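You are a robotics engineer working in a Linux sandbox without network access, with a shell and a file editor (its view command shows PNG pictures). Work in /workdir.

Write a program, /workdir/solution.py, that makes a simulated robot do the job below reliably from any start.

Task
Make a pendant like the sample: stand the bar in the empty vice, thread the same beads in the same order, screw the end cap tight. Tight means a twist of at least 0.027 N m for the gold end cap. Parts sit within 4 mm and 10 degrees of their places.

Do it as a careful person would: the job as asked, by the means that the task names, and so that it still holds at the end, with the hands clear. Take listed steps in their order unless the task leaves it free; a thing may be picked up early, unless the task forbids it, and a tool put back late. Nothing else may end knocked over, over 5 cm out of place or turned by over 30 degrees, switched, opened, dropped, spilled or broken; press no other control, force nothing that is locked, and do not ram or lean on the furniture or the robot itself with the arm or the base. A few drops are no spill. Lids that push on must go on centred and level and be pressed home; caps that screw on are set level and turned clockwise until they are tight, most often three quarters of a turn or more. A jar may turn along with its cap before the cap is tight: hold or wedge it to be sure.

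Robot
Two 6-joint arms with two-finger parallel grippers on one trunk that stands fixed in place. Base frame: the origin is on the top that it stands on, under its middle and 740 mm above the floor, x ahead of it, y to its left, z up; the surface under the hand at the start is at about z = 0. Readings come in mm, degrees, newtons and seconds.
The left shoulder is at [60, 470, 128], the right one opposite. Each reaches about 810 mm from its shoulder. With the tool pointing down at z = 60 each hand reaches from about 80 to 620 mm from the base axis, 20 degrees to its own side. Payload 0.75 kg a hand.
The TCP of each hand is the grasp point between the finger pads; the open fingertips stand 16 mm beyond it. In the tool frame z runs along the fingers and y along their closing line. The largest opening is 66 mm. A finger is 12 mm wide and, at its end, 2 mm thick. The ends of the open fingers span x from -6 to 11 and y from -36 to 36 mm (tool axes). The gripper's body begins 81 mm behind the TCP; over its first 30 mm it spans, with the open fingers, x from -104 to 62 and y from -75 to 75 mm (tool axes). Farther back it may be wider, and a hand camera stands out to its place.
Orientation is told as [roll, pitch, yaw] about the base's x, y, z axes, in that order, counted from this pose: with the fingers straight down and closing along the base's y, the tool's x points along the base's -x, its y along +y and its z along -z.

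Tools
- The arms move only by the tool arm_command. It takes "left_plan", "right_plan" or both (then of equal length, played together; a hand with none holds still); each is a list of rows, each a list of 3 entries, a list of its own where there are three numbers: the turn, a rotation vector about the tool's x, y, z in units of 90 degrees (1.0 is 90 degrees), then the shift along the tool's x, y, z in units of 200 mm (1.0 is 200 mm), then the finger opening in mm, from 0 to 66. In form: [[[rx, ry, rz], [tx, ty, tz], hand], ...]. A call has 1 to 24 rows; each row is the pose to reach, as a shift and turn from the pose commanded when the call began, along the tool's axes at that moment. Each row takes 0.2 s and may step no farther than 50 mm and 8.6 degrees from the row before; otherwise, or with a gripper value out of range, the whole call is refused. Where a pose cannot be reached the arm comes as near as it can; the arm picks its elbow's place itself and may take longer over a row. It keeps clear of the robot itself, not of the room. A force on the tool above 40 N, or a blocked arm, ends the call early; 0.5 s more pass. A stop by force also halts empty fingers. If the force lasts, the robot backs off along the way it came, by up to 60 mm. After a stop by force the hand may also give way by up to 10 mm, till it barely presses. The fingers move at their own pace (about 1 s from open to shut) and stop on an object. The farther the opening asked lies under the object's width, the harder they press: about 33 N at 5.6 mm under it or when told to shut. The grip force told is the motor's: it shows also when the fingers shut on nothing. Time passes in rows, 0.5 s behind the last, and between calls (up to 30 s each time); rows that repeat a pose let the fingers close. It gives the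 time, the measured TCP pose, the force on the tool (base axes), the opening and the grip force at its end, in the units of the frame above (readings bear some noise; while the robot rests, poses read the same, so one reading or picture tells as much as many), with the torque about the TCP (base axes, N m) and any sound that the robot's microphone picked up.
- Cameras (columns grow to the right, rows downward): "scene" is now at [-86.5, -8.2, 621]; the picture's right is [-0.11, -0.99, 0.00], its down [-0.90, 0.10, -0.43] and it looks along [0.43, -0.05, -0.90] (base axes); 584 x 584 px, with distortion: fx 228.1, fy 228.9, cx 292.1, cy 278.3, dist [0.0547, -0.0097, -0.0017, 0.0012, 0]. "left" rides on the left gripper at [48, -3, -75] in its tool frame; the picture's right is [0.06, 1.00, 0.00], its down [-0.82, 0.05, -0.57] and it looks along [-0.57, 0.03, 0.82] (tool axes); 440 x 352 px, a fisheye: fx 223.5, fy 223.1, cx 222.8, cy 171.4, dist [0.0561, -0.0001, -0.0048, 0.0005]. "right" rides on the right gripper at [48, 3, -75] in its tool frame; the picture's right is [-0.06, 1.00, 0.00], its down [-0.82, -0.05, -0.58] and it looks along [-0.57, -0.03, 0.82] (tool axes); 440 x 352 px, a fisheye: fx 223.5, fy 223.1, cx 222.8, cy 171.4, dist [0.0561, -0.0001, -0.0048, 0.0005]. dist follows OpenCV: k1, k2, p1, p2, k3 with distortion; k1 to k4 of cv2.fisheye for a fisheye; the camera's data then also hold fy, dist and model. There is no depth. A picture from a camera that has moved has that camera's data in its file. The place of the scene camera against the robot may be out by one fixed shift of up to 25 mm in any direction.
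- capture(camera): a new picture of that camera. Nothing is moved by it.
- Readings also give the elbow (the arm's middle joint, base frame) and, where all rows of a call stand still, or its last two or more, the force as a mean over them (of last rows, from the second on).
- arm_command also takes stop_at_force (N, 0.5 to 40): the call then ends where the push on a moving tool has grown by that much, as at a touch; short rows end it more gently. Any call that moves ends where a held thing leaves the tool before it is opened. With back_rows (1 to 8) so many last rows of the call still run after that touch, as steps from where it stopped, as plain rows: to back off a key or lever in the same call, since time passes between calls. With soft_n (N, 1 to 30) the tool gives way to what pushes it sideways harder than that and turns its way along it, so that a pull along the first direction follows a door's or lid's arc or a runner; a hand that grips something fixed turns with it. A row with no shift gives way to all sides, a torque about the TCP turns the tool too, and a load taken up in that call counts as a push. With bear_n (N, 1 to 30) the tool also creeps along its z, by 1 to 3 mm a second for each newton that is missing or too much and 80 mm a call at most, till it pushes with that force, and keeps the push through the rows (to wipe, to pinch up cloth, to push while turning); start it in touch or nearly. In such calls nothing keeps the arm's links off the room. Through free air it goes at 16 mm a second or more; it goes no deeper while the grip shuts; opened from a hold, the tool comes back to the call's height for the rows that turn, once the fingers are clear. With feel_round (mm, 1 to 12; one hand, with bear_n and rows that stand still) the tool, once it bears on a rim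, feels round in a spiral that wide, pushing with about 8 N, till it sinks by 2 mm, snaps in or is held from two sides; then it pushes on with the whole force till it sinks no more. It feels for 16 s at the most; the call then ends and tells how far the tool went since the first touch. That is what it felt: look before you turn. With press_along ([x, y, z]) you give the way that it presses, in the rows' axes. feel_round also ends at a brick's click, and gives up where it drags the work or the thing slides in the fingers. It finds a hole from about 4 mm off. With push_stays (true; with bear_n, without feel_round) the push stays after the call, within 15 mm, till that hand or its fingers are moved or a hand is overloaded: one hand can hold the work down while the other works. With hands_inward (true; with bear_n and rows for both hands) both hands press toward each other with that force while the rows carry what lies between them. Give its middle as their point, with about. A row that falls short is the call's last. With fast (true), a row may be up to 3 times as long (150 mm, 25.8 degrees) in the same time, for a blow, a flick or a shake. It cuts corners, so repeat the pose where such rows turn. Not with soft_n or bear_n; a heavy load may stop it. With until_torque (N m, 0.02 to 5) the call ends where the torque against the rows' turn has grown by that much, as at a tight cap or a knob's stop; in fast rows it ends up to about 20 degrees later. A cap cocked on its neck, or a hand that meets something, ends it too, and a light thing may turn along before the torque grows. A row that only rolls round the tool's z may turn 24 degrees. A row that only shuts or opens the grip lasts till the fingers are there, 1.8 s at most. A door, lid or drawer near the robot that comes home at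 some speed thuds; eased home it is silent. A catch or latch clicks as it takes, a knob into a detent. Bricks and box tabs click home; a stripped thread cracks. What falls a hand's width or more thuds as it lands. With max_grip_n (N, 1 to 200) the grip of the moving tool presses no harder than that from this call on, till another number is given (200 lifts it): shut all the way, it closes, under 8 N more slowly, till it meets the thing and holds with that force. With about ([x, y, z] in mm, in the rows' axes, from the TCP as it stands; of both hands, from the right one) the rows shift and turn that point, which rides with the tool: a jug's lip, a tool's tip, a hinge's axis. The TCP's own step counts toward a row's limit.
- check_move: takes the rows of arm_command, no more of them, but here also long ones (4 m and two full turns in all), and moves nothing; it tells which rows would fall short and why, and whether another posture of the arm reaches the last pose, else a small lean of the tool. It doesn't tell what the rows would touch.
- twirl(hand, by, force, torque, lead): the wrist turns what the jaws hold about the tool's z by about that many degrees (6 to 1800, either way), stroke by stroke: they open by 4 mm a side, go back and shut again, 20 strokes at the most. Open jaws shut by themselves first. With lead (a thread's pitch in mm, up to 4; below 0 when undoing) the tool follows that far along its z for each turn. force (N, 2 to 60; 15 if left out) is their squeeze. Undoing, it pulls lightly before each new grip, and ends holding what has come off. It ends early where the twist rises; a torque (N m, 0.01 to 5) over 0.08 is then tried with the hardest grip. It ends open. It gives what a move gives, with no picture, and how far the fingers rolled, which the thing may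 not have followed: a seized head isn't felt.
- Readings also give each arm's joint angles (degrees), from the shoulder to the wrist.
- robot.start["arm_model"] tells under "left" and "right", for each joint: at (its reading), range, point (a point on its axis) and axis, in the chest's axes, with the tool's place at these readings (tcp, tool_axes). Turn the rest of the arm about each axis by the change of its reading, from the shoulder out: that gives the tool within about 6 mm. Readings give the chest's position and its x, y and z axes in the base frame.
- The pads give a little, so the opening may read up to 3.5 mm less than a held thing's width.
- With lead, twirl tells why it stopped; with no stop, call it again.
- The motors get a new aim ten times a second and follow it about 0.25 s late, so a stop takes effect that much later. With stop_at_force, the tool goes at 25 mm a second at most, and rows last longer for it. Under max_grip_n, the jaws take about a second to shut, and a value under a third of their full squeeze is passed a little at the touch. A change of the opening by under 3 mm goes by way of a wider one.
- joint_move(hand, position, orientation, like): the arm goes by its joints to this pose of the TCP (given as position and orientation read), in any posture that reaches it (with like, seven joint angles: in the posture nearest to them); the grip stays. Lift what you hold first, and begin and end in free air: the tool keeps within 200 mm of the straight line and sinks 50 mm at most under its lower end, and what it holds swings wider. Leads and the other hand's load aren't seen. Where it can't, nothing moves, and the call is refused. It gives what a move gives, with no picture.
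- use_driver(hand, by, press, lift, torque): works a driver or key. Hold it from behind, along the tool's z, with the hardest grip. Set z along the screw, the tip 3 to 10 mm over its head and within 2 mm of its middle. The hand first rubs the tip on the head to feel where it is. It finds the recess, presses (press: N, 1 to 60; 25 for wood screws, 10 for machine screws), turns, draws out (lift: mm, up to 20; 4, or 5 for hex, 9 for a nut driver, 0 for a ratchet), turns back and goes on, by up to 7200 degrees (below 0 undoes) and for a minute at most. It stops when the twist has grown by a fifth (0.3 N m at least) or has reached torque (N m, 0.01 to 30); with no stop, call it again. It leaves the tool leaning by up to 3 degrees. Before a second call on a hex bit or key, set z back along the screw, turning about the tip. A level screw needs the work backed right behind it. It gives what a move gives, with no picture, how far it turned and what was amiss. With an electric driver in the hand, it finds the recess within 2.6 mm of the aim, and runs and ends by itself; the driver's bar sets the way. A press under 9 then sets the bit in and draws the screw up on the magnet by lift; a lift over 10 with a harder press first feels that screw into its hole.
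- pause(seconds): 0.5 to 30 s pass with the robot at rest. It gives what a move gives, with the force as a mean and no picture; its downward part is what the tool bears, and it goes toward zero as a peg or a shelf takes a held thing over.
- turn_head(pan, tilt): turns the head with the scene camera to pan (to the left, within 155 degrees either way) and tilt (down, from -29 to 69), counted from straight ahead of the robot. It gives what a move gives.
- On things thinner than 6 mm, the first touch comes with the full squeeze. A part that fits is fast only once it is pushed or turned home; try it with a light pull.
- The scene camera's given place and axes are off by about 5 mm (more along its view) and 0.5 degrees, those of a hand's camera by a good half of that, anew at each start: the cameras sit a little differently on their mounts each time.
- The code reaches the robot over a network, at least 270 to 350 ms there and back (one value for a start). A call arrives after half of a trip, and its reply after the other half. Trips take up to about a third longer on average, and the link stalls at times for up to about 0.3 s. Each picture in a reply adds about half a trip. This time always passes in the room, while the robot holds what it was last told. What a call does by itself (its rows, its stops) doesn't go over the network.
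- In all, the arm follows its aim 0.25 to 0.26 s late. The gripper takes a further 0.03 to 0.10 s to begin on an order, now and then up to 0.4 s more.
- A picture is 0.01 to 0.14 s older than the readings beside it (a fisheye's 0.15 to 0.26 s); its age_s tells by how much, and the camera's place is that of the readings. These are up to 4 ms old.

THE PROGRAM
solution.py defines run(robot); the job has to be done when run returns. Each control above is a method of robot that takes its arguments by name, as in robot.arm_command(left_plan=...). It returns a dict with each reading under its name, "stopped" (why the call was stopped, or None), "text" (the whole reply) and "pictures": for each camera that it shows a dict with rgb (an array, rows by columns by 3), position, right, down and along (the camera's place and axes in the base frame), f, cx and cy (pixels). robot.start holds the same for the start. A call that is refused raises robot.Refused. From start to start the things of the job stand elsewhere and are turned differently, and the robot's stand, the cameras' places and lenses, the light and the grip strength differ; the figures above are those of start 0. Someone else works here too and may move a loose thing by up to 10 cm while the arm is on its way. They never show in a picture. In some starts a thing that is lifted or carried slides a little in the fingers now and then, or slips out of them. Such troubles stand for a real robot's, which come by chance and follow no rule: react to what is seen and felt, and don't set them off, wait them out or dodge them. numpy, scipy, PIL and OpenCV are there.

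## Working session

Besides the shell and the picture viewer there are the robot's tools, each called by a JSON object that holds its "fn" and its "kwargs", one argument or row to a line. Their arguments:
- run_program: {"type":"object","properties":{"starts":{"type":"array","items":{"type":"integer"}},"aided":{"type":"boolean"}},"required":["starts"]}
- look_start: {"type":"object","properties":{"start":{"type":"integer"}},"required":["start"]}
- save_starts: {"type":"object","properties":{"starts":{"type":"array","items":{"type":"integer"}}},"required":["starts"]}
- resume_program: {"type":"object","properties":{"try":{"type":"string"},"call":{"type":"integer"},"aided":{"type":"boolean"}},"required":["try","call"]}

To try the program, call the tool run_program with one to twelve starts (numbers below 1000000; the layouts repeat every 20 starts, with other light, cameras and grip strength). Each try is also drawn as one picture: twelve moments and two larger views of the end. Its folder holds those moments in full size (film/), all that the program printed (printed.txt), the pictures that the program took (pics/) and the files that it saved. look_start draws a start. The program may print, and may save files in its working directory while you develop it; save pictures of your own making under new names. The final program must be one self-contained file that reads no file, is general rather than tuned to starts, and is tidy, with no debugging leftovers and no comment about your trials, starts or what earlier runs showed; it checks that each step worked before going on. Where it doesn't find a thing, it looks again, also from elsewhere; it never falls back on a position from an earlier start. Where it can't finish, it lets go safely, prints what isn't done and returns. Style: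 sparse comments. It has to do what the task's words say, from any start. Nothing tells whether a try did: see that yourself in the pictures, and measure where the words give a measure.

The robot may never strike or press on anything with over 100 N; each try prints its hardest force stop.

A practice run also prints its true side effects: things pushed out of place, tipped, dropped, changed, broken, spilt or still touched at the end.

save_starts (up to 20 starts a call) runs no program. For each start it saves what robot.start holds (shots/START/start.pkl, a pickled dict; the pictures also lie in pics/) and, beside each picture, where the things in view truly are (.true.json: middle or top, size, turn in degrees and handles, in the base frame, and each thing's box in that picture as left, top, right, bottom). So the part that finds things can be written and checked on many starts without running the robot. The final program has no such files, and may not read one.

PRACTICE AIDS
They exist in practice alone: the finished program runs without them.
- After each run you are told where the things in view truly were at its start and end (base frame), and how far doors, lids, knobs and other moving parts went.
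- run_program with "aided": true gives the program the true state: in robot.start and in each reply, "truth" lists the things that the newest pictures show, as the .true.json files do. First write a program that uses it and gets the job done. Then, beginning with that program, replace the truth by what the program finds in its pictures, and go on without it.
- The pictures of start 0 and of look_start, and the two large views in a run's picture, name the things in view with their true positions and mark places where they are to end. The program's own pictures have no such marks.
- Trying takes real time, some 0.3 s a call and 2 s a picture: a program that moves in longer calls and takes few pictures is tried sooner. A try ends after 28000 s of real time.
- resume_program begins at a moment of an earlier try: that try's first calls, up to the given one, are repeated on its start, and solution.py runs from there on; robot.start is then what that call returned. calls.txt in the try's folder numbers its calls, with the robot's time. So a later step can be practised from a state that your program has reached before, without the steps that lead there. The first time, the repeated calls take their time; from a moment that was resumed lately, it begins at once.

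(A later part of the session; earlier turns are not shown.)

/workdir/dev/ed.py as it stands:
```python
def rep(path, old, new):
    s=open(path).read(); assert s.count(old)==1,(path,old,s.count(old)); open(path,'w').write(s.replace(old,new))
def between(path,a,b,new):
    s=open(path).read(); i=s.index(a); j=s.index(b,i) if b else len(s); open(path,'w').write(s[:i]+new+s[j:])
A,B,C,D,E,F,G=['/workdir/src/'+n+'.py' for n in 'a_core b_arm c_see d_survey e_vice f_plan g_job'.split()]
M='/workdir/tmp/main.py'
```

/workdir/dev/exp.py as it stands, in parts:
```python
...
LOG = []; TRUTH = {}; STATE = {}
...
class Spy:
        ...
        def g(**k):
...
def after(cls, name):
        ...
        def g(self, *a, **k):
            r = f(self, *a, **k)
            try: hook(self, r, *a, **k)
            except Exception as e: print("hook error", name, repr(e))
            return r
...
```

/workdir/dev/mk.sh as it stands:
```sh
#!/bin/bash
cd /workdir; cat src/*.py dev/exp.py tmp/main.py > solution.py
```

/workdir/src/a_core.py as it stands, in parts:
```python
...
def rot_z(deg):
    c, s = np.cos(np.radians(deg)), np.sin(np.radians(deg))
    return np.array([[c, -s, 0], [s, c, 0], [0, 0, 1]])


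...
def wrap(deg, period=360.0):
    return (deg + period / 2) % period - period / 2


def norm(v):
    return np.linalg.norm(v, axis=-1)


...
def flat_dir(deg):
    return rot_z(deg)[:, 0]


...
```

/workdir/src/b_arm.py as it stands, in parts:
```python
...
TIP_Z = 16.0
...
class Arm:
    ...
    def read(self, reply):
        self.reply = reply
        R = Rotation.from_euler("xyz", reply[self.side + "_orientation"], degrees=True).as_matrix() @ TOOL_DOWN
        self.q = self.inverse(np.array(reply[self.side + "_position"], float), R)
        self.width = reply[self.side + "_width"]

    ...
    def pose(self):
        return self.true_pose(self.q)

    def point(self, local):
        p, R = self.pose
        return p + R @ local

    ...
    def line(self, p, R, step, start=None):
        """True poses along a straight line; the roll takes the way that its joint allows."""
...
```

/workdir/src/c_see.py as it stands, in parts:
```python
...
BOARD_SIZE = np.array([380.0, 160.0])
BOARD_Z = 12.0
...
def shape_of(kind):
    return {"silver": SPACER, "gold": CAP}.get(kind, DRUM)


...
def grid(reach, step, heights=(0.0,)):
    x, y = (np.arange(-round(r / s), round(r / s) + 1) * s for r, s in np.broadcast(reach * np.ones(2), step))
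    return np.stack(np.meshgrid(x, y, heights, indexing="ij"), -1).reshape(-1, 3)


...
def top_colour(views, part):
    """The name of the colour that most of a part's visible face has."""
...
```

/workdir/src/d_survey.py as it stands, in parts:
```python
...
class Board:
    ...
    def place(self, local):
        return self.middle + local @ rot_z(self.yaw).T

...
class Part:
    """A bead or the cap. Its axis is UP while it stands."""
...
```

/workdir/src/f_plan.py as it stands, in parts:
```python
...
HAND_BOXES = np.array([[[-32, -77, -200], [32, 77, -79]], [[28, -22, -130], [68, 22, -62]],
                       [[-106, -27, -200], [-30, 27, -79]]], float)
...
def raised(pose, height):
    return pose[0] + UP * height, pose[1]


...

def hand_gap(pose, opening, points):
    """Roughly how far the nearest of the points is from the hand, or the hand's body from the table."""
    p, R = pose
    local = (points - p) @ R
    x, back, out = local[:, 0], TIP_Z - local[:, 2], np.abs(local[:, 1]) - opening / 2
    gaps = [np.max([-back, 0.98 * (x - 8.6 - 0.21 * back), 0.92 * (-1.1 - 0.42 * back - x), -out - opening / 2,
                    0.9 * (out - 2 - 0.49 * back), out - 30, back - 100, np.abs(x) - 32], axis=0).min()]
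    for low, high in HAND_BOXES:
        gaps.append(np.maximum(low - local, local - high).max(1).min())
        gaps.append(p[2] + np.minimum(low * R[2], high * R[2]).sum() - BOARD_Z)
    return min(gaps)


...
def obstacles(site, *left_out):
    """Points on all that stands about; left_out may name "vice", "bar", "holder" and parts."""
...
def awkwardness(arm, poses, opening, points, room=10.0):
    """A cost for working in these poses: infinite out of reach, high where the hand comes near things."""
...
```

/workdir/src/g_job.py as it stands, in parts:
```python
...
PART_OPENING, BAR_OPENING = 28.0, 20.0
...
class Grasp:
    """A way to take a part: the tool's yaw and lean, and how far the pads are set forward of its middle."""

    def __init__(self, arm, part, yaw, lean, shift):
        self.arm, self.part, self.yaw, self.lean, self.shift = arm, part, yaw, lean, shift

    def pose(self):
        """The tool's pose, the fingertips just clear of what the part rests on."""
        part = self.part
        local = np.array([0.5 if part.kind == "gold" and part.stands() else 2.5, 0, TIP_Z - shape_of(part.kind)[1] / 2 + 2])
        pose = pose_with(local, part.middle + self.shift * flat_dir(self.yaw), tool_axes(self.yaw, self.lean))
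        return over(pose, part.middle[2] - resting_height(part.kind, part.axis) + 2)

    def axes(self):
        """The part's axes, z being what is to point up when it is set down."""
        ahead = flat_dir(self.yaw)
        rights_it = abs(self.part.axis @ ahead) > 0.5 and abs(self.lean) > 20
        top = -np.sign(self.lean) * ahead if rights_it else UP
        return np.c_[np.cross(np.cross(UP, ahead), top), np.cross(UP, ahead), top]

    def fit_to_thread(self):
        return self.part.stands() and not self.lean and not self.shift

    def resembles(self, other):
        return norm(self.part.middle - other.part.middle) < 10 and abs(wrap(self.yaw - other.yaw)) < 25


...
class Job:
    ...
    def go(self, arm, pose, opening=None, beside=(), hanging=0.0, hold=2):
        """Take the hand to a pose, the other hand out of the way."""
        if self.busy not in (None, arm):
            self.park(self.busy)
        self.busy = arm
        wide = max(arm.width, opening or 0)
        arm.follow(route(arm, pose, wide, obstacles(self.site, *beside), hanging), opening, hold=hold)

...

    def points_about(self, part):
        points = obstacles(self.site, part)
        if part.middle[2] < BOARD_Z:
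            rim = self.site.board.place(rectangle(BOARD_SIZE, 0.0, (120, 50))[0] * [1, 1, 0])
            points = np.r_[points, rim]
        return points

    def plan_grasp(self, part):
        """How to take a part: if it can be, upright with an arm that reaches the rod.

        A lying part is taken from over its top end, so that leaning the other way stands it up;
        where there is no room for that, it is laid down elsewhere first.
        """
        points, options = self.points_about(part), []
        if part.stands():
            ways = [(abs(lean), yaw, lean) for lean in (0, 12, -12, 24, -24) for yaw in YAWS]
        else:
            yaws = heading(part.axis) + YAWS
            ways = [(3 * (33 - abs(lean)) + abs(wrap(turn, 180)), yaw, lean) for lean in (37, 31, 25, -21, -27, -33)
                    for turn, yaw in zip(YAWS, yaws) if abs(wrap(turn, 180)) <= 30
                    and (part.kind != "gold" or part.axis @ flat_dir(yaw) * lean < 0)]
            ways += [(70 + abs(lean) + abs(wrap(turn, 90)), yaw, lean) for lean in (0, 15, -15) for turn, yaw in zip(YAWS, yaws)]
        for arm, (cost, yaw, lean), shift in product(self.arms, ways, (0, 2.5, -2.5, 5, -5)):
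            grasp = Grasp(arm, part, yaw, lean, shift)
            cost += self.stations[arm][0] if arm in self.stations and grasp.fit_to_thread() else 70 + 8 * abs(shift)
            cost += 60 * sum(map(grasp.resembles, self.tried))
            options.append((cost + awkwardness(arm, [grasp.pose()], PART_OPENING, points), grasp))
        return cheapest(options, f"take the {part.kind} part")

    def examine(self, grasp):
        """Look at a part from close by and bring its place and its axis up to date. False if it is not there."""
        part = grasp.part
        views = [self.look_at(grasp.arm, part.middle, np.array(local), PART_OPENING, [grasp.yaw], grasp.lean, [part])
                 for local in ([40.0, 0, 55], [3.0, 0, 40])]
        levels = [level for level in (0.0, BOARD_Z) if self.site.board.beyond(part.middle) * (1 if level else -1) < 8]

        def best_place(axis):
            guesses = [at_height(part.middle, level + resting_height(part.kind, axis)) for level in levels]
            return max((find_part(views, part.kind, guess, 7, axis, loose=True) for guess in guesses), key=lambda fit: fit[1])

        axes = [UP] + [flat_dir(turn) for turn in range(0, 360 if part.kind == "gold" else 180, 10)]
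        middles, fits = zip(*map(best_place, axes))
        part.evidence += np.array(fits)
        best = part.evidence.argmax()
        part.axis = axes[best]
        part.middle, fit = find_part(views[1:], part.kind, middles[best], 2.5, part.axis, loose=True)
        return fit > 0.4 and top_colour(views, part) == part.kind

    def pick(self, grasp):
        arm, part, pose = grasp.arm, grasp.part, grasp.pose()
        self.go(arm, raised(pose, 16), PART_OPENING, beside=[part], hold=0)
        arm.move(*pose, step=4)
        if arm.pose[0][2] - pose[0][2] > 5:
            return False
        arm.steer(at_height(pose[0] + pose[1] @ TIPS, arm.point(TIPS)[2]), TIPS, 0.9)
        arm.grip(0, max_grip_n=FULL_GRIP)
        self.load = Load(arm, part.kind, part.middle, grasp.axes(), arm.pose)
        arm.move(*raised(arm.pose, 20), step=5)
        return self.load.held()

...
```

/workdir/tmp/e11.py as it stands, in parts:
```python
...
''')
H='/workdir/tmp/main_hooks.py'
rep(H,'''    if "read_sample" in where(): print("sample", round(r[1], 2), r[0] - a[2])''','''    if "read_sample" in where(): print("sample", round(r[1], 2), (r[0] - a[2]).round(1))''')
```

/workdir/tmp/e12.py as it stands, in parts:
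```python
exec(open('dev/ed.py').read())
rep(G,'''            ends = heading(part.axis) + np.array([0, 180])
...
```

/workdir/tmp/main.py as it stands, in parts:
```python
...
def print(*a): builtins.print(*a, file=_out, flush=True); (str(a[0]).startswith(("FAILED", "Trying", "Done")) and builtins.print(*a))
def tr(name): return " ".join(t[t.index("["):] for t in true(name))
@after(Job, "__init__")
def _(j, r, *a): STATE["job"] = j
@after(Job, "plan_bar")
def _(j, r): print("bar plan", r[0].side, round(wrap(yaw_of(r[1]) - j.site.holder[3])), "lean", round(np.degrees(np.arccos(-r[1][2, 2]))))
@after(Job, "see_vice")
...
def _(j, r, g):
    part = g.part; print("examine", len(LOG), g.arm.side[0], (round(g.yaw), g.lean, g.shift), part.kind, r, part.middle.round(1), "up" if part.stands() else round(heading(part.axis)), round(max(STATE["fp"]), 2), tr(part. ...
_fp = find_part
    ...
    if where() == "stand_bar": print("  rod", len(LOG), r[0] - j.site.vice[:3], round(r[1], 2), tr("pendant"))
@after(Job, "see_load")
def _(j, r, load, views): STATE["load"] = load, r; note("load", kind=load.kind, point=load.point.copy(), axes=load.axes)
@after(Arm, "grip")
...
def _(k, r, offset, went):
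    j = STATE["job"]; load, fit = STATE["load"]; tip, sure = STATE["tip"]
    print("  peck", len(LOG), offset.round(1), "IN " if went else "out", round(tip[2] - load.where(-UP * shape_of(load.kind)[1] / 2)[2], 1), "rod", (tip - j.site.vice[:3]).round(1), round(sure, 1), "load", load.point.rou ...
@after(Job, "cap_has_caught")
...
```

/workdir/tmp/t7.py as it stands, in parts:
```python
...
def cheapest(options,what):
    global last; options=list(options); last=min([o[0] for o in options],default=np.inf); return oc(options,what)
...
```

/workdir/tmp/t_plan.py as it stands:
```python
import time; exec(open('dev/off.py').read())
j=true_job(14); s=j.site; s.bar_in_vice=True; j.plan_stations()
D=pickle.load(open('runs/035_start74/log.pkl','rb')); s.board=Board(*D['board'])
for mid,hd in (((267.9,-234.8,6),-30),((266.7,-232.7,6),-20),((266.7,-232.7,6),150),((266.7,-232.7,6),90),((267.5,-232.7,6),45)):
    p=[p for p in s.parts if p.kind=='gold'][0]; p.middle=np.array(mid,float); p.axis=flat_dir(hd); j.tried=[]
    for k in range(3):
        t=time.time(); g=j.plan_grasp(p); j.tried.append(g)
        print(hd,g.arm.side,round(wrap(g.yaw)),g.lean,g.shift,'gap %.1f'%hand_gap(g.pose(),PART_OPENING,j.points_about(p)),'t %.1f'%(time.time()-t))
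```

```bash
cd /workdir; cat src/d_survey.py
```

```text
# ---------------------------------------------------------------- survey

# For the right hand: place, yaw and lean. The left hand takes their mirror images.
SURVEY = [((360, -80, 210), 150, -20), ((300, -110, 185), 75, 0), ((240, -130, 210), 120, -20),
          ((200, -120, 210), 0, -20), ((240, -160, 210), -60, -20), ((120, -290, 210), 0, -20),
          ((210, -250, 185), 60, 0)]
PARK = ((260, -400, 270), 20, 0)
OFFSET_SPREAD = np.array([1.0, 1.5, 1.5, 2.5, 2.5, 2.5])
FLEX_SPREAD = np.array([0.01, 0.7, 0.7, 0.7, 0.7, 0.01])


def mirrored(arm, place, yaw, lean):
    sign = -1 if arm.side == "left" else 1
    return np.array(place, float) * [1, sign, 1], tool_axes(sign * yaw, lean)


def calibrate(arms, landmarks, noise, board=None):
    """Fit the joints' errors so that all views agree on the landmarks and on the board's edges.

    A landmark is (point, spread of its height, [(view, pixel), ...]). Returns the fitted points.
    """
    rims = board.sights if board else []
    views = list({id(seen[0]): seen[0] for seen in rims + sum((seen for _, _, seen in landmarks), [])}.values())
    sights = [[(k, uv) for k, (_, _, seen) in enumerate(landmarks) for v, uv in seen if v is view] for view in views]
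    sights = [(view, [k for k, _ in s], np.array([uv for _, uv in s])) for view, s in zip(views, sights) if s]
    start = np.array([point for point, _, _ in landmarks], float)
    spread = np.array([s for _, s, _ in landmarks])
    n = 15 * len(arms)
    placed = np.r_[board.middle[:2], board.yaw] if board else np.zeros(3)

    def apply(x):
        for arm, y in zip(arms, x[:n].reshape(-1, 15)):
            arm.offsets, arm.flex = y[:6] * OFFSET_SPREAD, y[6:12] * FLEX_SPREAD
            arm.cam_R = arm.told_cam_R @ from_rotvec(0.3 * y[12:])
        for view in views:
            view.arm.place_view(view)
        if board:
            board.middle, board.yaw = at_height(placed + x[n:n + 3], BOARD_Z), placed[2] + x[n + 2]
        return start + x[n + 4:].reshape(-1, 3)

    def misfit(x):
        points = apply(x)
        pixels = np.concatenate([view.project(points[k]) - uv for view, k, uv in sights]) / noise
        pixels /= (1 + (pixels ** 2).sum(1, keepdims=True) / 6) ** 0.45
        edges = np.concatenate([[]] + [((view.project(board.place(local)) - uv) * normal).sum(1) + x[n + 3]
                                       for view, local, uv, normal in rims]) / (2 * noise)
        edges /= (1 + edges ** 2 / 2) ** 0.45
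        return np.r_[pixels.ravel(), edges, x[:n], x[n + 6::3] / spread, x[n:] / 100]

    x = np.concatenate([np.r_[a.offsets / OFFSET_SPREAD, a.flex / FLEX_SPREAD,
                              to_rotvec(a.told_cam_R.T @ a.cam_R) / 0.3] for a in arms] + [np.zeros(4 + start.size)])
    return apply(least_squares(misfit, x, max_nfev=15, ftol=1e-3).x)


def coloured_landmarks(views):
    """For each colour, the spots of all views that lie near one another."""
    landmarks = []
    for kind in HUES:
        spots = [(view, view.hit(uv, BOARD_Z), score) for view in views for uv, rgb, score in view.spots
                 if colour_name(rgb / view.arm.white) == kind and score > 13]
        groups = []
        for _, seed, _ in spots:
            near = {}
            for view, point, _ in sorted(spots, key=lambda s: -norm(s[1] - seed)):
                if norm(point - seed) < 45:
                    near[id(view)] = view, point
            groups.append(list(near.values()))
        best = max(groups, key=len, default=[])
        if len(best) >= 3:
            landmarks.append((np.median([p for _, p in best], axis=0), 6.0, [(v, v.project(p)) for v, p in best]))
    return landmarks


def mosaic(views, z=BOARD_Z, cell=2.0):
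    """Median over the views, from above, of log brightness, yellowness and redness against the table's."""
    layers = []
    for view in views:
        plan = Plan(view, z, cell=cell)
        r, g, b = np.moveaxis(np.log(plan.rgb.astype(np.float32) + 8), -1, 0)
        layer = np.dstack([(r + g + b) / 3, r - b, r - g])
        valid = plan.valid & (plan.slant < 55)
        wood = valid & (layer[..., 1] >= np.percentile(layer[valid, 1], 50))
        layer -= np.median(layer[wood], axis=0)
        layer[~valid] = np.inf
        layers.append(layer)
    layers = np.sort(layers, axis=0)
    count = np.isfinite(layers).sum(0)
    picks = [np.take_along_axis(layers, np.maximum(k, 0)[None], 0)[0] for k in ((count - 1) // 2, count // 2)]
    plan.seen = count[..., 0]
    return np.where(count > 0, (picks[0] + picks[1]) / 2, 0).astype(np.float32), plan


def shape_kernel(plan, yaw, inside, outside, reach):
    """Mean over inside(x, y) less the mean over outside(x, y), for a shape turned by yaw."""
    t = np.arange(-int(reach / plan.cell), int(reach / plan.cell) + 1) * plan.cell
    x, y = np.moveaxis(np.stack(np.meshgrid(t, t, indexing="ij"), -1) @ rot_z(yaw)[:2, :2], -1, 0)
    a, b = inside(x, y), outside(x, y)
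    return (a / a.sum() - b / b.sum()).astype(np.float32)


def best_match(image, plan, inside, outside, reach, yaws=(0,), allowed=1.0):
    best = (-np.inf,)
    for yaw in yaws:
        score = cv2.filter2D(image, -1, shape_kernel(plan, yaw, inside, outside, reach)) * allowed
        row, col = np.unravel_index(score.argmax(), score.shape)
        if score[row, col] > best[0]:
            best = float(score[row, col]), plan.place(row, col), float(yaw)
    return best


def box(length, width, least=-np.inf, most=0.0):
    return lambda x, y: (lambda d: (d > least) & (d <= most))(np.maximum(abs(x) - length / 2, abs(y) - width / 2))


def ring(inner, outer):
    return lambda x, y: (np.hypot(x, y) >= inner) & (np.hypot(x, y) <= outer)


def clear_of_robot(points, margin=0.0):
    x, y = points[..., 0], points[..., 1]
    return (np.hypot(x, y) > 55 + margin) & (np.hypot(x - 60, abs(y) - 470) > 104 + margin) & (np.hypot(x, y) < 600)


def find_board(picture, plan):
    pale = np.clip(-picture[..., 1], 0, 0.5) * (picture[..., 0] > -0.5) * clear_of_robot(plan.points)
    shapes = box(*BOARD_SIZE, -24), box(*BOARD_SIZE, 0, 16), 235
    yaw = best_match(pale, plan, *shapes, np.arange(0, 180, 5))[2]
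    return best_match(pale, plan, *shapes, yaw + np.arange(-3, 3.1, 0.5))


def find_sample(picture, plan):
    """The dark red foot of the sample's vice."""
    red = np.clip(picture[..., 2], 0, 0.3) * (picture[..., 0] < -0.3)
    return best_match(red, plan, ring(20, 29), ring(34, 42), 44, allowed=clear_of_robot(plan.points, 25))[1]


def find_vice(picture, plan, sample_place):
    """The dark grey foot of the other vice."""
    dark = np.clip(-picture[..., 0] - 0.35, 0, 0.6)
    allowed = clear_of_robot(plan.points, 25) & (norm((plan.points - sample_place)[..., :2]) > 45)
    return best_match(dark, plan, ring(21, 29), ring(33, 39), 40, allowed=allowed)[1]


def find_holder(picture, plan, board, avoid):
    """The wooden block on the board: the middle of its top and its heading."""
    allowed = (board.beyond(plan.points) < -18) & np.all([norm((plan.points - p)[..., :2]) > 40 for p in avoid], axis=0)
    wooden = np.clip(picture[..., 1] + 0.35, 0, 0.5)
    _, place, yaw = best_match(wooden, plan, box(32, 20), box(32, 20, 5, 11), 32, np.arange(0, 180, 15), allowed)
    return np.r_[place[:2], HOLDER_TOP, yaw]


class Board:
    def __init__(self, middle, yaw):
        self.middle, self.yaw, self.sights = middle, yaw, []

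    def place(self, local):
        return self.middle + local @ rot_z(self.yaw).T

    def beyond(self, points):
        """How far points lie outside the board's edge; negative on the board."""
        return (np.abs((points - self.middle) @ rot_z(self.yaw))[..., :2] - BOARD_SIZE / 2).max(-1)

    def outward(self, point):
        """The way off the board that is shortest from the point."""
        local = ((point - self.middle) @ rot_z(self.yaw))[:2]
        over = np.abs(local) - BOARD_SIZE / 2
        return unit(rot_z(self.yaw)[:, :2] @ (np.sign(local) * np.maximum(over, 1e-3 * (over == over.max()))))

    def level(self, point):
        return BOARD_Z * float(self.beyond(point) < 0)

    def sight(self, views, reach):
        corners = np.array([[1, 1, 0], [-1, 1, 0], [-1, -1, 0], [1, -1, 0]]) * np.r_[BOARD_SIZE / 2 - BOARD_RIM, 0]
        local, tangents = along_edges(list(zip(corners, np.roll(corners, -1, axis=0))), 9)
        self.sights = []
        for view in views:
            uv, normal = outline_of(view, self.place(local), tangents @ rot_z(self.yaw).T)
            blue = cv2.GaussianBlur(view.rgb[..., 2].astype(np.float32), (0, 0), 0.6)
            offset, strength = find_edges(-to_lab(view.rgb)[..., 2] + 0.1 * blue, uv, normal, reach, sign=1)
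            use = (strength > 3) & view.inside(uv, 6) & (norm(self.place(local) - view.pos) < 1.8 * view.pos[2])
            use &= np.all([sample(free_pixels(view), uv + k * normal) > 0.9 for k in (-6, 6)], axis=0)
            if use.any():
                self.sights.append((view, local[use], (uv + normal * offset[:, None])[use], normal[use]))

    def white(self, views):
        """The colour cast of a camera, from the board's top."""
        x, y = np.meshgrid(np.linspace(-170, 170, 18), np.linspace(-65, 65, 8))
        points = self.place(np.c_[x.ravel(), y.ravel(), np.zeros(x.size)])
        colours = []
        for view in views:
            uv = view.project(points)
            seen = view.inside(uv, 4) & (sample(free_pixels(view), uv) > 0.9)
            colours += list(sample(view.rgb.astype(np.float32), uv)[seen])
        colours = np.array([c for c in colours if 60 < c.min() and c.max() < 250] + [np.ones(3)])
        return np.median(colours / colours.mean(1, keepdims=True), axis=0)


class Part:
    """A bead or the cap. Its axis is UP while it stands."""

    def __init__(self, kind, middle, strength=0.0, seen=()):
        self.kind, self.middle, self.strength, self.seen = kind, middle, strength, seen
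        self.axis, self.evidence = UP, 0.0

    def stands(self):
        return self.axis[2] > 0.5


class Site:
    """All that is known of the table."""

    def __init__(self, arms):
        self.arms = arms
        self.views = []
        self.bar_in_vice = False

    def look_round(self, poses):
        for arm, other in (self.arms, self.arms[::-1]):
            other.move(*mirrored(other, *PARK), step=40)
            for pose in poses:
                arm.move(*mirrored(arm, *pose), step=40, hold=2)
                self.views.append(arm.look())

    def survey(self):
        """Calibrate the arms and find all things. False if too few beads are in sight for that."""
        for arm in self.arms:
            arm.find_own_fingers([view for view in self.views if view.arm is arm][::2])
        for view in self.views:
            view.spots = small_things(view.arm.place_view(view))
        landmarks = coloured_landmarks(self.views)
        if len(landmarks) < 3:
            return False
        for noise in (6.0, 1.0):
            points = calibrate(self.arms, landmarks, noise)
            landmarks = [(at_height(p, BOARD_Z), spread, seen) for p, (_, spread, seen) in zip(points, landmarks)]
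        self.board = Board(*find_board(*mosaic(self.views))[1:])
        for arm in self.arms:
            arm.white = self.board.white([view for view in self.views if view.arm is arm])
        for reach in (5.0, 2.5):
            self.find_things()
            self.board.sight(self.views, reach)
            landmarks = []
            for part in self.parts:
                fits = [(view, *centre_part(view, view.hit(uv, part.middle[2]), part.kind)) for view, uv in part.seen]
                seen = [(view, uv) for view, uv, share in fits if share > 0.6]
                if part.strength > 70 and len(seen) > 1:
                    landmarks.append((part.middle, 0.5, seen))
            calibrate(self.arms, landmarks, 0.4, self.board)
        self.find_things()
        self.parts = [part for part in self.parts if part.strength > 40]
        self.vice = place_vice(self.views, self.board, self.vice[:3])[0]
        self.place_holder(self.views)
        self.sample = place_sample(self.views, self.sample)
        return True

    def place_holder(self, views):
        holder = find_holder(*mosaic(views), self.board, [self.vice[:3], self.sample])
        self.holder = fit_edges(nearest_views(views, holder[:3], 5), holder_edges, holder,
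                                np.array([5, 5, 0.1, 15]), (6, 3, 1.5), blueness)[0]

    def find_things(self):
        picture, plan = mosaic(self.views)
        self.sample = find_sample(picture, plan)
        vice = find_vice(picture, plan, self.sample)
        self.vice, self.holder = np.r_[vice, 0, 0, 0], find_holder(picture, plan, self.board, [vice, self.sample])
        self.parts = self.gather_spots(self.views)

    def vice_tilted(self):
        return norm(self.vice[4:]) > 3

    def may_hold_part(self, point):
        local = np.abs((point - self.holder[:3]) @ rot_z(self.holder[3]))
        return (norm(point[:2] - self.vice[:2]) > 33 and norm((point - self.sample)[:2]) > 35
                and (local[0] > 22 or local[1] > 16) and clear_of_robot(point, 3))

    def on_pendant(self, view, uv):
        rods = [at_height(place, z) for place in [self.sample] + [self.vice] * self.bar_in_vice for z in range(30, 120, 5)]
        return norm(np.cross(rods - view.pos, view.ray(uv))).min() < 8

    def gather_spots(self, views, least=2):
        """Small parts on which the views agree, the surest first."""
        spots = []
        for view in views:
            for uv, rgb, score in view.spots:
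                for level in () if self.on_pendant(view, uv) else (0.0, BOARD_Z):
                    point = view.hit(uv, level + 5.5)
                    if self.board.beyond(point) * (1 if level else -1) < 4 and self.may_hold_part(point):
                        spots.append((point, view, uv, rgb / view.arm.white / (rgb.mean() + 1), score))
        parts = []
        while spots:
            points = np.array([s[0] for s in spots])
            apart = norm(points[:, None, :2] - points[:, :2]) + abs(points[:, None, 2] - points[:, 2])
            votes = np.maximum(1 - (apart / 6) ** 4, 0) @ np.clip([s[4] - 5 for s in spots], 0, 20) * 1.25
            group = [s for s, d in zip(spots, apart[votes.argmax()]) if d < 5]
            if len(group) < least:
                break
            weights = [view.px_per_mm(point) ** 4 for point, view, *_ in group]
            kind = colour_name(np.average([s[3] for s in group], axis=0, weights=weights))
            middle = np.median([s[0] for s in group], axis=0)
            middle[2] += shape_of(kind)[1] / 2 - 5.5
            parts.append(Part(kind, middle, float(votes.max()), [(s[1], s[2]) for s in group]))
            spots = [s for s in spots if norm((s[0] - middle)[:2]) > 11 and not any(s[2] is g[2] for g in group)]
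        return parts
```

```bash
cd /workdir; grep -E "^examine.* (0.64|0.82|1.07|1.5) " runs/03[0-5]*/out.txt | cut -c1-200; python - <<'E'
exec(open('dev/ed.py').read())
rep(D,'''    def level(self, point):''','''    def top_near(self, point):
        """Points on the board's top and on its edge, about a point."""
        local, half = (point - self.middle) @ rot_z(self.yaw) + grid(40, 2.5), np.r_[BOARD_SIZE / 2, 0]
        return self.place(np.unique(np.clip(local, -half, half), axis=0))

    def level(self, point):''')
between(G,'    def points_about(self','    def plan_grasp(self','')
rep(G,'''        points, options = self.points_about(part), []
''','''        points, options = obstacles(self.site, part), []
        if part.middle[2] < BOARD_Z:
            points = np.r_[points, self.site.board.top_near(part.middle)]
''')
E
grep -n "outward\|rectangle(" src/*.py | cut -c1-160
sed -i 's/j.points_about(p)/np.r_[obstacles(s,p),s.board.top_near(p.middle)]/' tmp/t_plan.py; python tmp/t_plan.py
```

```text
runs/032_start42/out.txt:examine 32 l (-75, 0, 0) silver True [159.6   6.7  16. ] up 1.54 [160   6  16] y11 t0 [303 105  16] y-148 t0
runs/032_start42/out.txt:examine 290 l (-150, 24, 0) silver True [303.9 105.   16. ] up 1.34 [294  13  46] y9 t2 [303 105  16] y-148 t0
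runs/032_start43/out.txt:examine 60 l (-60, 0, 0) purple True [291.5 104.   17.5] up 2.64 [292 105  18] y83 t0
runs/032_start43/out.txt:examine 120 l (-90, 0, 0) silver False [  77.3 -101.7    4. ] up 1.5 [ 78 -99   4] y-160 t0
runs/032_start43/out.txt:examine 126 l (-90, 0, 0) silver True [  77.  -101.4    4. ] up 1.5 [ 78 -99   4] y-160 t0
runs/032_start45/out.txt:examine 87 l (-60, 0, 0) blue True [242.7 174.5  17.5] up 2.65 [242 175  18] y115 t0
runs/032_start54/out.txt:examine 152 r (-150, 0, 0) silver True [119.5 -24.8  16. ] up 0.64 [119 -25  16] y136 t0
runs/032_start54/out.txt:examine 164 r (70, 20, -2.5) gold True [ 265.  -237.2    6. ] -110 0.82 [ 268 -232    6] y-115 t89
runs/032_start54/out.txt:examine 166 r (70, 37, -2.5) gold True [ 264.6 -235.2    6. ] 120 0.82 [ 268 -232    6] y-115 t89
runs/032_start54/out.txt:examine 170 r (220, -15, -2.5) gold False [ 268.9 -231.2    6. ] -60 1.07 [ 268 -232    6] y-115 t89
runs/032_start54/out.txt:examine 232 r (60, 20, -2.5) gold True [ 268.9 -232.7    6. ] -70 0.82 [ 268 -232    6] y-115 t88
runs/035_start76/out.txt:examine 135 r (60, 0, 0) blue True [ 210.  -332.2    5.5] up 3.73 [ 210 -333    6] y-23 t180
runs/035_start76/out.txt:examine 155 r (-12, 37, 0) blue True [ 129.1 -297.1   19. ] 0 3.2 [ 129 -299   19] y-88 t90
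runs/035_start76/out.txt:examine 175 r (60, 0, 0) blue True [ 211.7 -267.    19. ] 0 2.32 [ 212 -268   19] y-91 t90
runs/035_start76/out.txt:examine 197 r (-90, 12, -2.5) blue True [ 154.4 -315.4    7. ] 50 2.12 [ 155 -315    7] y143 t90
runs/035_start76/out.txt:examine 199 r (62, -27, -2.5) blue True [ 153.9 -315.3    7. ] 50 2.21 [ 155 -315    7] y143 t90
runs/035_start76/out.txt:examine 209 r (-90, 12, -2.5) blue True [ 154.  -315.5    7. ] 50 2.05 [ 155 -315    7] y143 t90
runs/035_start76/out.txt:examine 211 r (62, -27, -2.5) blue True [ 153.9 -315.2    7. ] 50 2.15 [ 155 -315    7] y143 t90
src/c_see.py:131:    """Evenly spaced pixels and outward normals on the outline of a convex body."""
src/c_see.py:180:def rim_score(view, uv, outward):
src/c_see.py:182:    on, outside = (np.sqrt(slopes(view, at)[::2].sum(0)) for at in (uv, uv + 2.2 * outward))
src/d_survey.py:165:    def outward(self, point):
src/e_vice.py:59:def rectangle(size, z, counts):
src/e_vice.py:80:    top, slot = rectangle(VICE_BLOCK, VICE_TOP, (8, 7)), rectangle(SLOT, VICE_TOP, (7, 2))
src/e_vice.py:91:    points, tangents = rectangle(HOLDER, 0.0, (9, 6))
src/e_vice.py:108:    out = board.outward(middle)
src/e_vice.py:148:    uv, outward = outline_of(view, points, tangents)
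src/e_vice.py:149:    return (rim_score(view, uv, outward) + 0.2 * edge_score(view, uv, outward)).mean(1)
src/f_plan.py:53:        things.append(site.holder[:3] + rectangle(HOLDER + 2, 0.0, (9, 6))[0] @ rot_z(site.holder[3]).T)
-30 right 165 37 -5 gap 3.6 t 1.2
-30 right -15 -33 5 gap 2.3 t 1.2
-30 right 165 37 -5 gap 3.6 t 1.2
-20 right 160 37 -5 gap 1.0 t 1.1
-20 right 160 37 -5 gap 1.0 t 0.8
-20 right 160 37 -5 gap 1.0 t 0.9
150 right 0 15 5 gap 1.8 t 0.8
150 right -180 -15 -5 gap 1.4 t 0.7
150 right 0 15 5 gap 1.8 t 0.9
90 right 0 15 5 gap 1.8 t 0.7
90 right -180 -15 -5 gap 1.4 t 0.7
90 right 0 15 5 gap 1.8 t 0.7
45 right 0 15 5 gap 2.5 t 0.6
45 right -180 -15 -5 gap 2.0 t 0.6
45 right 0 15 5 gap 2.5 t 0.8
```

```bash
cd /workdir; python - <<'E'
exec(open('dev/ed.py').read())
rep(G,'''    """A way to take a part: the tool's yaw and lean, and how far the pads are set forward of its middle."""

    def __init__(self, arm, part, yaw, lean, shift):
        self.arm, self.part, self.yaw, self.lean, self.shift = arm, part, yaw, lean, shift
''','''    """A way to take a part: the tool's yaw and lean, how far the pads are set forward of its middle, their opening."""

    def __init__(self, arm, part, yaw, lean, shift, opening):
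        self.arm, self.part, self.yaw, self.lean, self.shift, self.opening = arm, part, yaw, lean, shift, opening
''')
between(G,'        for arm, (cost, yaw, lean), shift in product','        return cheapest(options, f"take the','''        openings = PART_OPENING, 2 * shape_of(part.kind)[0] + 7
        for arm, (cost, yaw, lean), shift, opening in product(self.arms, ways, (0, 2.5, -2.5, 5, -5), openings):
            grasp = Grasp(arm, part, yaw, lean, shift, opening)
            cost += self.stations[arm][0] if arm in self.stations and grasp.fit_to_thread() else 70 + 8 * abs(shift)
            cost += 60 * sum(map(grasp.resembles, self.tried)) + 25 * (opening < PART_OPENING)
            options.append((cost + awkwardness(arm, [grasp.pose()], opening, points), grasp))
''')
rep(G,'self.go(arm, raised(pose, 16), PART_OPENING, beside=[part], hold=0)','self.go(arm, raised(pose, 16), grasp.opening, beside=[part], hold=0)')
rep(G,'return fit > 0.4 and top_colour(views, part) == part.kind','return fit > 0.55 and top_colour(views, part) == part.kind')
s=open('tmp/main_hooks.py').read()
s=s.replace('(round(g.yaw), g.lean, g.shift)','(round(g.yaw), g.lean, g.shift, g.opening)').replace('round(max(STATE["fp"]), 2), tr(part.kind)','round(STATE["lastfp"][0], 2), tr(part.kind)')
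s=s.replace('''@after(Job, "see_load")
def _(j, r, load, views): STATE["load"] = load, r;''','''@after(Job, "off_rod")
def _(j, r, load): print("  off_rod", len(LOG), round(r, 1), load.point.round(1))
@after(Job, "pick")
def _(j, r, g):
    if not r: print("  pick failed", STATE["calls"], (g.arm.pose[0] - g.pose()[0]).round(1))
@after(Job, "see_load")
def _(j, r, load, views): STATE["load"] = load, 0;''')
s=s.replace(''', "load", load.point.round(1), round(fit, 1))''',''', "load", load.point.round(1), "|", " ".join(STATE["sw"][-6:])); STATE["sw"] = []''')
open('tmp/main_hooks.py','w').write(s)
E
sed -i 's/g.lean,g.shift,/g.lean,g.shift,g.opening,/; s/g.pose(),PART_OPENING/g.pose(),g.opening/' tmp/t_plan.py; python tmp/t_plan.py; cp tmp/main_hooks.py tmp/main.py; sh dev/mk.sh
```

```text
-30 right 165 37 -5 28.0 gap 3.6 t 2.3
-30 right -15 -33 5 28.0 gap 2.3 t 2.4
-30 right 165 37 -5 28.0 gap 3.6 t 2.4
-20 right 160 37 -5 19.0 gap 2.5 t 2.3
-20 right -20 -33 5 19.0 gap 1.3 t 2.3
-20 right 160 37 -5 19.0 gap 2.5 t 2.3
150 right 0 15 5 28.0 gap 1.8 t 2.3
150 right -180 -15 -5 28.0 gap 1.4 t 2.4
150 right 0 15 5 28.0 gap 1.8 t 2.4
90 right 0 15 5 28.0 gap 1.8 t 2.2
90 right -180 -15 -5 28.0 gap 1.4 t 2.2
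90 right 0 15 5 28.0 gap 1.8 t 2.3
45 right 0 15 5 28.0 gap 2.5 t 2.1
45 right -180 -15 -5 28.0 gap 2.0 t 2.1
45 right 0 15 5 28.0 gap 2.5 t 2.0
```

```bash
cd /workdir; python - <<'E'
exec(open('dev/ed.py').read())
rep(G,'''    def axes(self):
        """The part's axes''','''    def bite(self):
        """How deep the part's middle lies within the outline of the pads."""
        p, R = self.pose()
        return -beyond_pads((self.part.middle - p) @ R)

    def axes(self):
        """The part's axes''')
rep(G,'else 70 + 8 * abs(shift)\n','else 70 + 4 * abs(shift)\n')
rep(G,'''self.tried)) + 25 * (opening < PART_OPENING)
''','''self.tried)) + 25 * (opening < PART_OPENING)
            cost += 60 * max(0.0, 2 - grasp.bite()) ** 2
''')
between(F,'def hand_gap(','    for low, high in HAND_BOXES','''def beyond_pads(local):
    """Roughly how far points in the tool frame lie outside the fingers, seen along their closing line."""
    x, back = local[..., 0], TIP_Z - local[..., 2]
    return np.max([-back, 0.98 * (x - 8.6 - 0.21 * back), 0.92 * (-1.1 - 0.42 * back - x), back - 100, np.abs(x) - 32], axis=0)


def hand_gap(pose, opening, points):
    """Roughly how far the nearest of the points is from the hand, or the hand's body from the table."""
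    p, R = pose
    local = (points - p) @ R
    back, out = TIP_Z - local[:, 2], np.abs(local[:, 1]) - opening / 2
    gaps = [np.max([beyond_pads(local), -out - opening / 2, 0.9 * (out - 2 - 0.49 * back), out - 30], axis=0).min()]
''')
E
sed -i "s/'t %.1f'/'bite %.1f'%g.bite(),'t %.1f'/" tmp/t_plan.py; cat >> tmp/t_plan.py <<'E'
for mid,hd,kind in (((400,-100,6),-30,'gold'),((400,-100,7),100,'blue'),((200,-100,19),100,'blue'),((400,-100,5.5),100,'silver')):
    p=Part(kind,np.array(mid,float)); p.axis=flat_dir(hd); j.tried=[]
    for k in range(2):
        g=j.plan_grasp(p); j.tried.append(g)
        print(kind,hd,g.arm.side,round(wrap(g.yaw)),g.lean,g.shift,g.opening,'bite %.1f'%g.bite())
E
python tmp/t_plan.py
```

```text
-30 right -15 -33 2.5 19.0 gap 1.2 bite 1.7 t 1.7
-30 right -15 -33 2.5 19.0 gap 1.2 bite 1.7 t 1.5
-30 right -15 -33 2.5 19.0 gap 1.2 bite 1.7 t 1.6
-20 right -20 -33 5 19.0 gap 1.3 bite 0.3 t 2.1
-20 right -20 -33 5 19.0 gap 1.3 bite 0.3 t 2.2
-20 right 160 37 -2.5 19.0 gap 0.6 bite 0.4 t 2.1
150 right 0 15 5 28.0 gap 1.8 bite 1.6 t 1.4
150 right 0 15 5 28.0 gap 1.8 bite 1.6 t 1.5
150 right 0 15 5 28.0 gap 1.8 bite 1.6 t 1.5
90 right 0 15 5 28.0 gap 1.8 bite 1.6 t 2.0
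90 right 0 15 5 28.0 gap 1.8 bite 1.6 t 1.7
90 right 0 15 5 28.0 gap 1.8 bite 1.6 t 1.8
45 right 0 15 5 28.0 gap 2.5 bite 1.6 t 2.2
45 right 0 15 5 28.0 gap 2.5 bite 1.6 t 2.4
45 right 0 15 5 28.0 gap 2.5 bite 1.6 t 2.4
gold -30 right 135 37 0 28.0 bite 1.9
gold -30 right 165 37 0 28.0 bite 1.9
blue 100 left -80 37 0 28.0 bite 2.3
blue 100 right 100 37 0 28.0 bite 2.3
blue 100 left -80 37 0 28.0 bite 2.3
blue 100 right 85 37 0 28.0 bite 2.3
silver 100 left -80 37 2.5 28.0 bite 2.1
silver 100 right 100 37 2.5 28.0 bite 2.1
```

```bash
cd /workdir; python - <<'E'
exec(open('dev/ed.py').read())
rep(G,'''        return norm(self.part.middle - other.part.middle) < 10 and abs(wrap(self.yaw - other.yaw)) < 25
''','''        turned = max(abs(wrap(self.yaw - other.yaw)), abs(self.lean - other.lean))
        return norm(self.part.middle - other.part.middle) < 10 and turned < 25
''')
E
sh dev/mk.sh; python -c "import solution"
```

```text
(no output)
```

{"fn": "run_program", "kwargs": {
  "starts": [96,94,72,75,77,78],
  "aided": true
}}

```text
start 96: the program ran to its end; ended at 1362 s after 821 calls; force stops 0; side effects: none; picture: runs/038_start96/film.png
truly, at the start (base frame, mm): bead vice middle [97.0, -336.0, 18.0], turned -109.0 degrees; pendant bar middle [198.0, -43.0, 57.0], turned -180.0 degrees; silver spacer bead middle [361.0, -97.0, 4.0], turned -64.0 degrees; teal drum bead middle [324.0, -209.0, 6.0], turned -154.0 degrees; purple drum bead middle [381.0, -244.0, 6.0], turned 133.0 degrees; orange drum bead middle [303.0, -142.0, 6.0], turned 144.0 degrees; blue drum bead middle [13.0, -150.0, 6.0], turned -106.0 degrees; silver spacer bead middle [286.0, 117.0, 4.0], turned -63.0 degrees; gold end cap middle [223.0, 158.0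, 6.0], turned -9.0 degrees; pink drum bead middle [159.0, -276.0, 18.0], turned 90.0 degrees; green drum bead middle [111.0, -232.0, 18.0], turned 90.0 degrees
truly, at the end (base frame, mm): bead vice middle [179.0, -356.0, 12.0], turned -125.0 degrees; teal drum bead middle [179.0, -356.0, 43.0], turned 171.0 degrees; purple drum bead middle [179.0, -357.0, 54.0], turned 123.0 degrees; orange drum bead middle [179.0, -357.0, 65.0], turned 78.0 degrees; blue drum bead middle [179.0, -356.0, 76.0], turned 120.0 degrees; gold end cap middle [179.0, -356.0, 97.0], turned -80.0 degrees; pink drum bead middle [159.0, -276.0, 18.0], turned 90.0 degrees; green drum bead middle [111.0, -232.0, 18.0], turned 90.0 degrees; beading board middle [158.0, -116.0, 13.0], turned 90.0 degrees
Trying again: stopped in row 2 (right hand): the held thing left the tool; the commanded pose is now the measured one
Done: the cap took a twist of 0.040 N m.

start 94: the program ran to its end; ended at 1254 s after 787 calls; force stops 0; side effects: none; picture: runs/038_start94/film.png
truly, at the start (base frame, mm): bead vice middle [303.0, -177.0, 12.0], turned -61.0 degrees; pendant bar middle [219.0, -17.0, 57.0], turned -180.0 degrees; silver spacer bead middle [118.0, -27.0, 16.0], turned 136.0 degrees; teal drum bead middle [59.0, -123.0, 6.0], turned -79.0 degrees; purple drum bead middle [232.0, -208.0, 18.0], turned 101.0 degrees; blue drum bead middle [300.0, -98.0, 6.0], turned -97.0 degrees; gold end cap middle [267.0, -235.0, 6.0], turned -115.0 degrees; pink drum bead middle [179.0, -250.0, 18.0], turned 90.0 degrees; green drum bead middle [131.0, -206.0, 18.0], turned 90.0 degrees; beading board middle [179.0, -90.0, 13.0], turned 90.0 degrees
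truly, at the end (base frame, mm): bead vice middle [304.0, -177.0, 12.0], turned -73.0 degrees; pendant bar middle [304.0, -176.0, 54.0], turned 105.0 degrees; silver spacer bead middle [304.0, -176.0, 34.0], turned -36.0 degrees; teal drum bead middle [304.0, -176.0, 43.0], turned -127.0 degrees; purple drum bead middle [305.0, -176.0, 54.0], turned 40.0 degrees; orange drum bead middle [305.0, -176.0, 65.0], turned 175.0 degrees; blue drum bead middle [305.0, -176.0, 76.0], turned -135.0 degrees; silver spacer bead middle [305.0, -176.0, 86.0], turned -172.0 degrees; gold end cap middle [304.0, -176.0, 97.0], turned -27.0 degrees; pink drum bead middle [179.0, -250.0, 18.0], turned 90.0 degrees; green drum bead middle [131.0, -206.0, 18.0], turned 90.0 degrees; beading board middle [179.0, -90.0, 13.0], turned 90.0 degrees; sample pendant middle [140.0, 45.0, 64.0], turned 90.0 degrees
Done: the cap took a twist of 0.087 N m.

start 72: the program ran to its end; ended at 1214 s after 766 calls; force stops 0; side effects: none; picture: runs/038_start72/film.png
truly, at the start (base frame, mm): bead vice middle [188.0, -17.0, 24.0], turned 137.0 degrees; pendant bar middle [269.0, 33.0, 57.0], turned 180.0 degrees; silver spacer bead middle [282.0, -305.0, 4.0], turned 19.0 degrees; teal drum bead middle [112.0, -241.0, 6.0], turned -76.0 degrees; purple drum bead middle [248.0, -105.0, 18.0], turned 10.0 degrees; orange drum bead middle [165.0, -125.0, 18.0], turned -170.0 degrees; blue drum bead middle [331.0, 19.0, 6.0], turned 54.0 degrees; silver spacer bead middle [166.0, -272.0, 4.0], turned -124.0 degrees; gold end cap middle [331.0, 217.0, 6.0], turned 95.0 degrees; pink drum bead middle [229.0, -200.0, 18.0], turned 90.0 degrees; sample pendant middle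 [190.0, 95.0, 64.0], turned 90.0 degrees; green drum bead middle [181.0, -156.0, 18.0], turned 90.0 degrees; beading board middle [229.0, -40.0, 13.0], turned 90.0 degrees
truly, at the end (base frame, mm): bead vice middle [187.0, -18.0, 24.0], turned 129.0 degrees; silver spacer bead middle [187.0, -20.0, 98.0], turned -14.0 degrees; teal drum bead middle [187.0, -20.0, 55.0], turned -97.0 degrees; purple drum bead middle [187.0, -20.0, 66.0], turned -16.0 degrees; orange drum bead middle [187.0, -20.0, 77.0], turned 138.0 degrees; blue drum bead middle [187.0, -20.0, 88.0], turned -42.0 degrees; silver spacer bead middle [188.0, -19.0, 46.0], turned -123.0 degrees; gold end cap middle [187.0, -19.0, 109.0], turned 56.0 degrees; pink drum bead middle [229.0, -200.0, 18.0], turned 90.0 degrees; green drum bead middle [181.0, -156.0, 18.0], turned 90.0 degrees; sample pendant middle [190.0, 95.0, 64.0], turned 90.0 degrees
Done: the cap took a twist of 0.061 N m.

start 75: the program ran to its end; ended at 1203 s after 799 calls; force stops 0; side effects: none; picture: runs/038_start75/film.png
truly, at the start (base frame, mm): bead vice middle [309.0, 72.0, 24.0], turned 136.0 degrees; pendant bar middle [240.0, -43.0, 57.0], turned 1.0 degrees; silver spacer bead middle [148.0, 30.0, 4.0], turned -20.0 degrees; teal drum bead middle [309.0, 196.0, 18.0], turned 137.0 degrees; purple drum bead middle [172.0, 112.0, 6.0], turned -125.0 degrees; orange drum bead middle [262.0, -83.0, 18.0], turned -68.0 degrees; blue drum bead middle [240.0, -155.0, 18.0], turned 39.0 degrees; silver spacer bead middle [163.0, 233.0, 4.0], turned 83.0 degrees; gold end cap middle [152.0, -62.0, 6.0], turned -150.0 degrees; sample pendant middle [320.0, -103.0, 64.0], turned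 -89.0 degrees; green drum bead middle [324.0, 148.0, 18.0], turned -89.0 degrees; pink drum bead middle [275.0, 191.0, 18.0], turned -89.0 degrees; beading board middle [278.0, 31.0, 13.0], turned -89.0 degrees
truly, at the end (base frame, mm): bead vice middle [310.0, 69.0, 24.0], turned 119.0 degrees; pendant bar middle [310.0, 69.0, 66.0], turned -63.0 degrees; teal drum bead middle [310.0, 69.0, 55.0], turned 90.0 degrees; purple drum bead middle [309.0, 69.0, 66.0], turned 166.0 degrees; orange drum bead middle [310.0, 69.0, 77.0], turned -124.0 degrees; blue drum bead middle [309.0, 68.0, 88.0], turned 43.0 degrees; silver spacer bead middle [310.0, 68.0, 98.0], turned 130.0 degrees; gold end cap middle [310.0, 69.0, 109.0], turned -154.0 degrees; pink drum bead middle [275.0, 191.0, 18.0], turned -89.0 degrees; green drum bead middle [324.0, 148.0, 18.0], turned -89.0 degrees; sample pendant middle [320.0, -104.0, 64.0], turned -89.0 degrees
Done: the cap took a twist of 0.094 N m.

start 77: the program ran to its end; ended at 1742 s after 1085 calls; force stops 0; side effects: none; picture: runs/038_start77/film.png
truly, at the start (base frame, mm): bead vice middle [236.0, 197.0, 12.0], turned -129.0 degrees; pendant bar middle [249.0, 44.0, 57.0], turned -179.0 degrees; silver spacer bead middle [349.0, -144.0, 4.0], turned 89.0 degrees; teal drum bead middle [344.0, -85.0, 6.0], turned -114.0 degrees; purple drum bead middle [154.0, 26.0, 18.0], turned 42.0 degrees; orange drum bead middle [393.0, 56.0, 6.0], turned 92.0 degrees; silver spacer bead middle [224.0, 109.0, 16.0], turned -92.0 degrees; gold end cap middle [143.0, -178.0, 18.0], turned -51.0 degrees; beading board middle [210.0, -30.0, 13.0], turned 91.0 degrees; pink drum bead middle [213.0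, -190.0, 18.0], turned 91.0 degrees; green drum bead middle [164.0, -147.0, 18.0], turned 91.0 degrees; sample pendant middle [169.0, 104.0, 64.0], turned 91.0 degrees
truly, at the end (base frame, mm): bead vice middle [237.0, 202.0, 12.0], turned -149.0 degrees; pendant bar middle [237.0, 202.0, 54.0], turned -151.0 degrees; silver spacer bead middle [236.0, 202.0, 34.0], turned 125.0 degrees; teal drum bead middle [236.0, 202.0, 43.0], turned -131.0 degrees; purple drum bead middle [236.0, 202.0, 54.0], turned 73.0 degrees; orange drum bead middle [236.0, 202.0, 65.0], turned 68.0 degrees; blue drum bead middle [236.0, 202.0, 76.0], turned -147.0 degrees; silver spacer bead middle [236.0, 202.0, 86.0], turned 161.0 degrees; gold end cap middle [237.0, 202.0, 97.0], turned -63.0 degrees; pink drum bead middle [213.0, -190.0, 18.0], turned 91.0 degrees; green drum bead middle [164.0, -147.0, 18.0], turned 91.0 degrees; sample pendant middle [169.0, 104.0, 64.0], turned 91.0 degrees
Trying again: the silver bead is beside the rod
Trying again: the purple part sits askew in the fingers
Trying again: the silver part sits askew in the fingers
Done: the cap took a twist of 0.055 N m.

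start 78: the program ran to its end; ended at 1290 s after 760 calls; force stops 0; side effects: none; picture: runs/038_start78/film.png
truly, at the start (base frame, mm): bead vice middle [124.0, 182.0, 24.0], turned 85.0 degrees; pendant bar middle [191.0, 200.0, 57.0], turned 179.0 degrees; silver spacer bead middle [166.0, 258.0, 16.0], turned -145.0 degrees; teal drum bead middle [313.0, 172.0, 6.0], turned -124.0 degrees; purple drum bead middle [269.0, 89.0, 6.0], turned 152.0 degrees; orange drum bead middle [343.0, 84.0, 6.0], turned -137.0 degrees; blue drum bead middle [185.0, -151.0, 6.0], turned 140.0 degrees; silver spacer bead middle [159.0, -88.0, 4.0], turned 0.0 degrees; gold end cap middle [361.0, 319.0, 6.0], turned -158.0 degrees; sample pendant middle [114.0, 264.0, 64.0], turned 89.0 degrees; beading board middle [149.0, 128.0, 13.0], turned 89.0 degrees; folded purple t-shirt middle [204.0, -823.0, 31.0], turned 91.0 degrees
truly, at the end (base frame, mm): bead vice middle [123.0, 180.0, 24.0], turned 76.0 degrees; pendant bar middle [123.0, 180.0, 66.0], turned -105.0 degrees; silver spacer bead middle [123.0, 180.0, 98.0], turned 169.0 degrees; teal drum bead middle [123.0, 180.0, 55.0], turned -135.0 degrees; purple drum bead middle [123.0, 180.0, 66.0], turned 152.0 degrees; orange drum bead middle [123.0, 180.0, 77.0], turned -131.0 degrees; blue drum bead middle [122.0, 180.0, 88.0], turned 149.0 degrees; silver spacer bead middle [123.0, 180.0, 46.0], turned 34.0 degrees; gold end cap middle [123.0, 180.0, 109.0], turned 179.0 degrees; sample pendant middle [114.0, 264.0, 64.0], turned 89.0 degrees; beading board middle [149.0, 128.0, 13.0], turned 89.0 degrees
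Trying again: the blue part sits askew in the fingers
Done: the cap took a twist of 0.059 N m.
```

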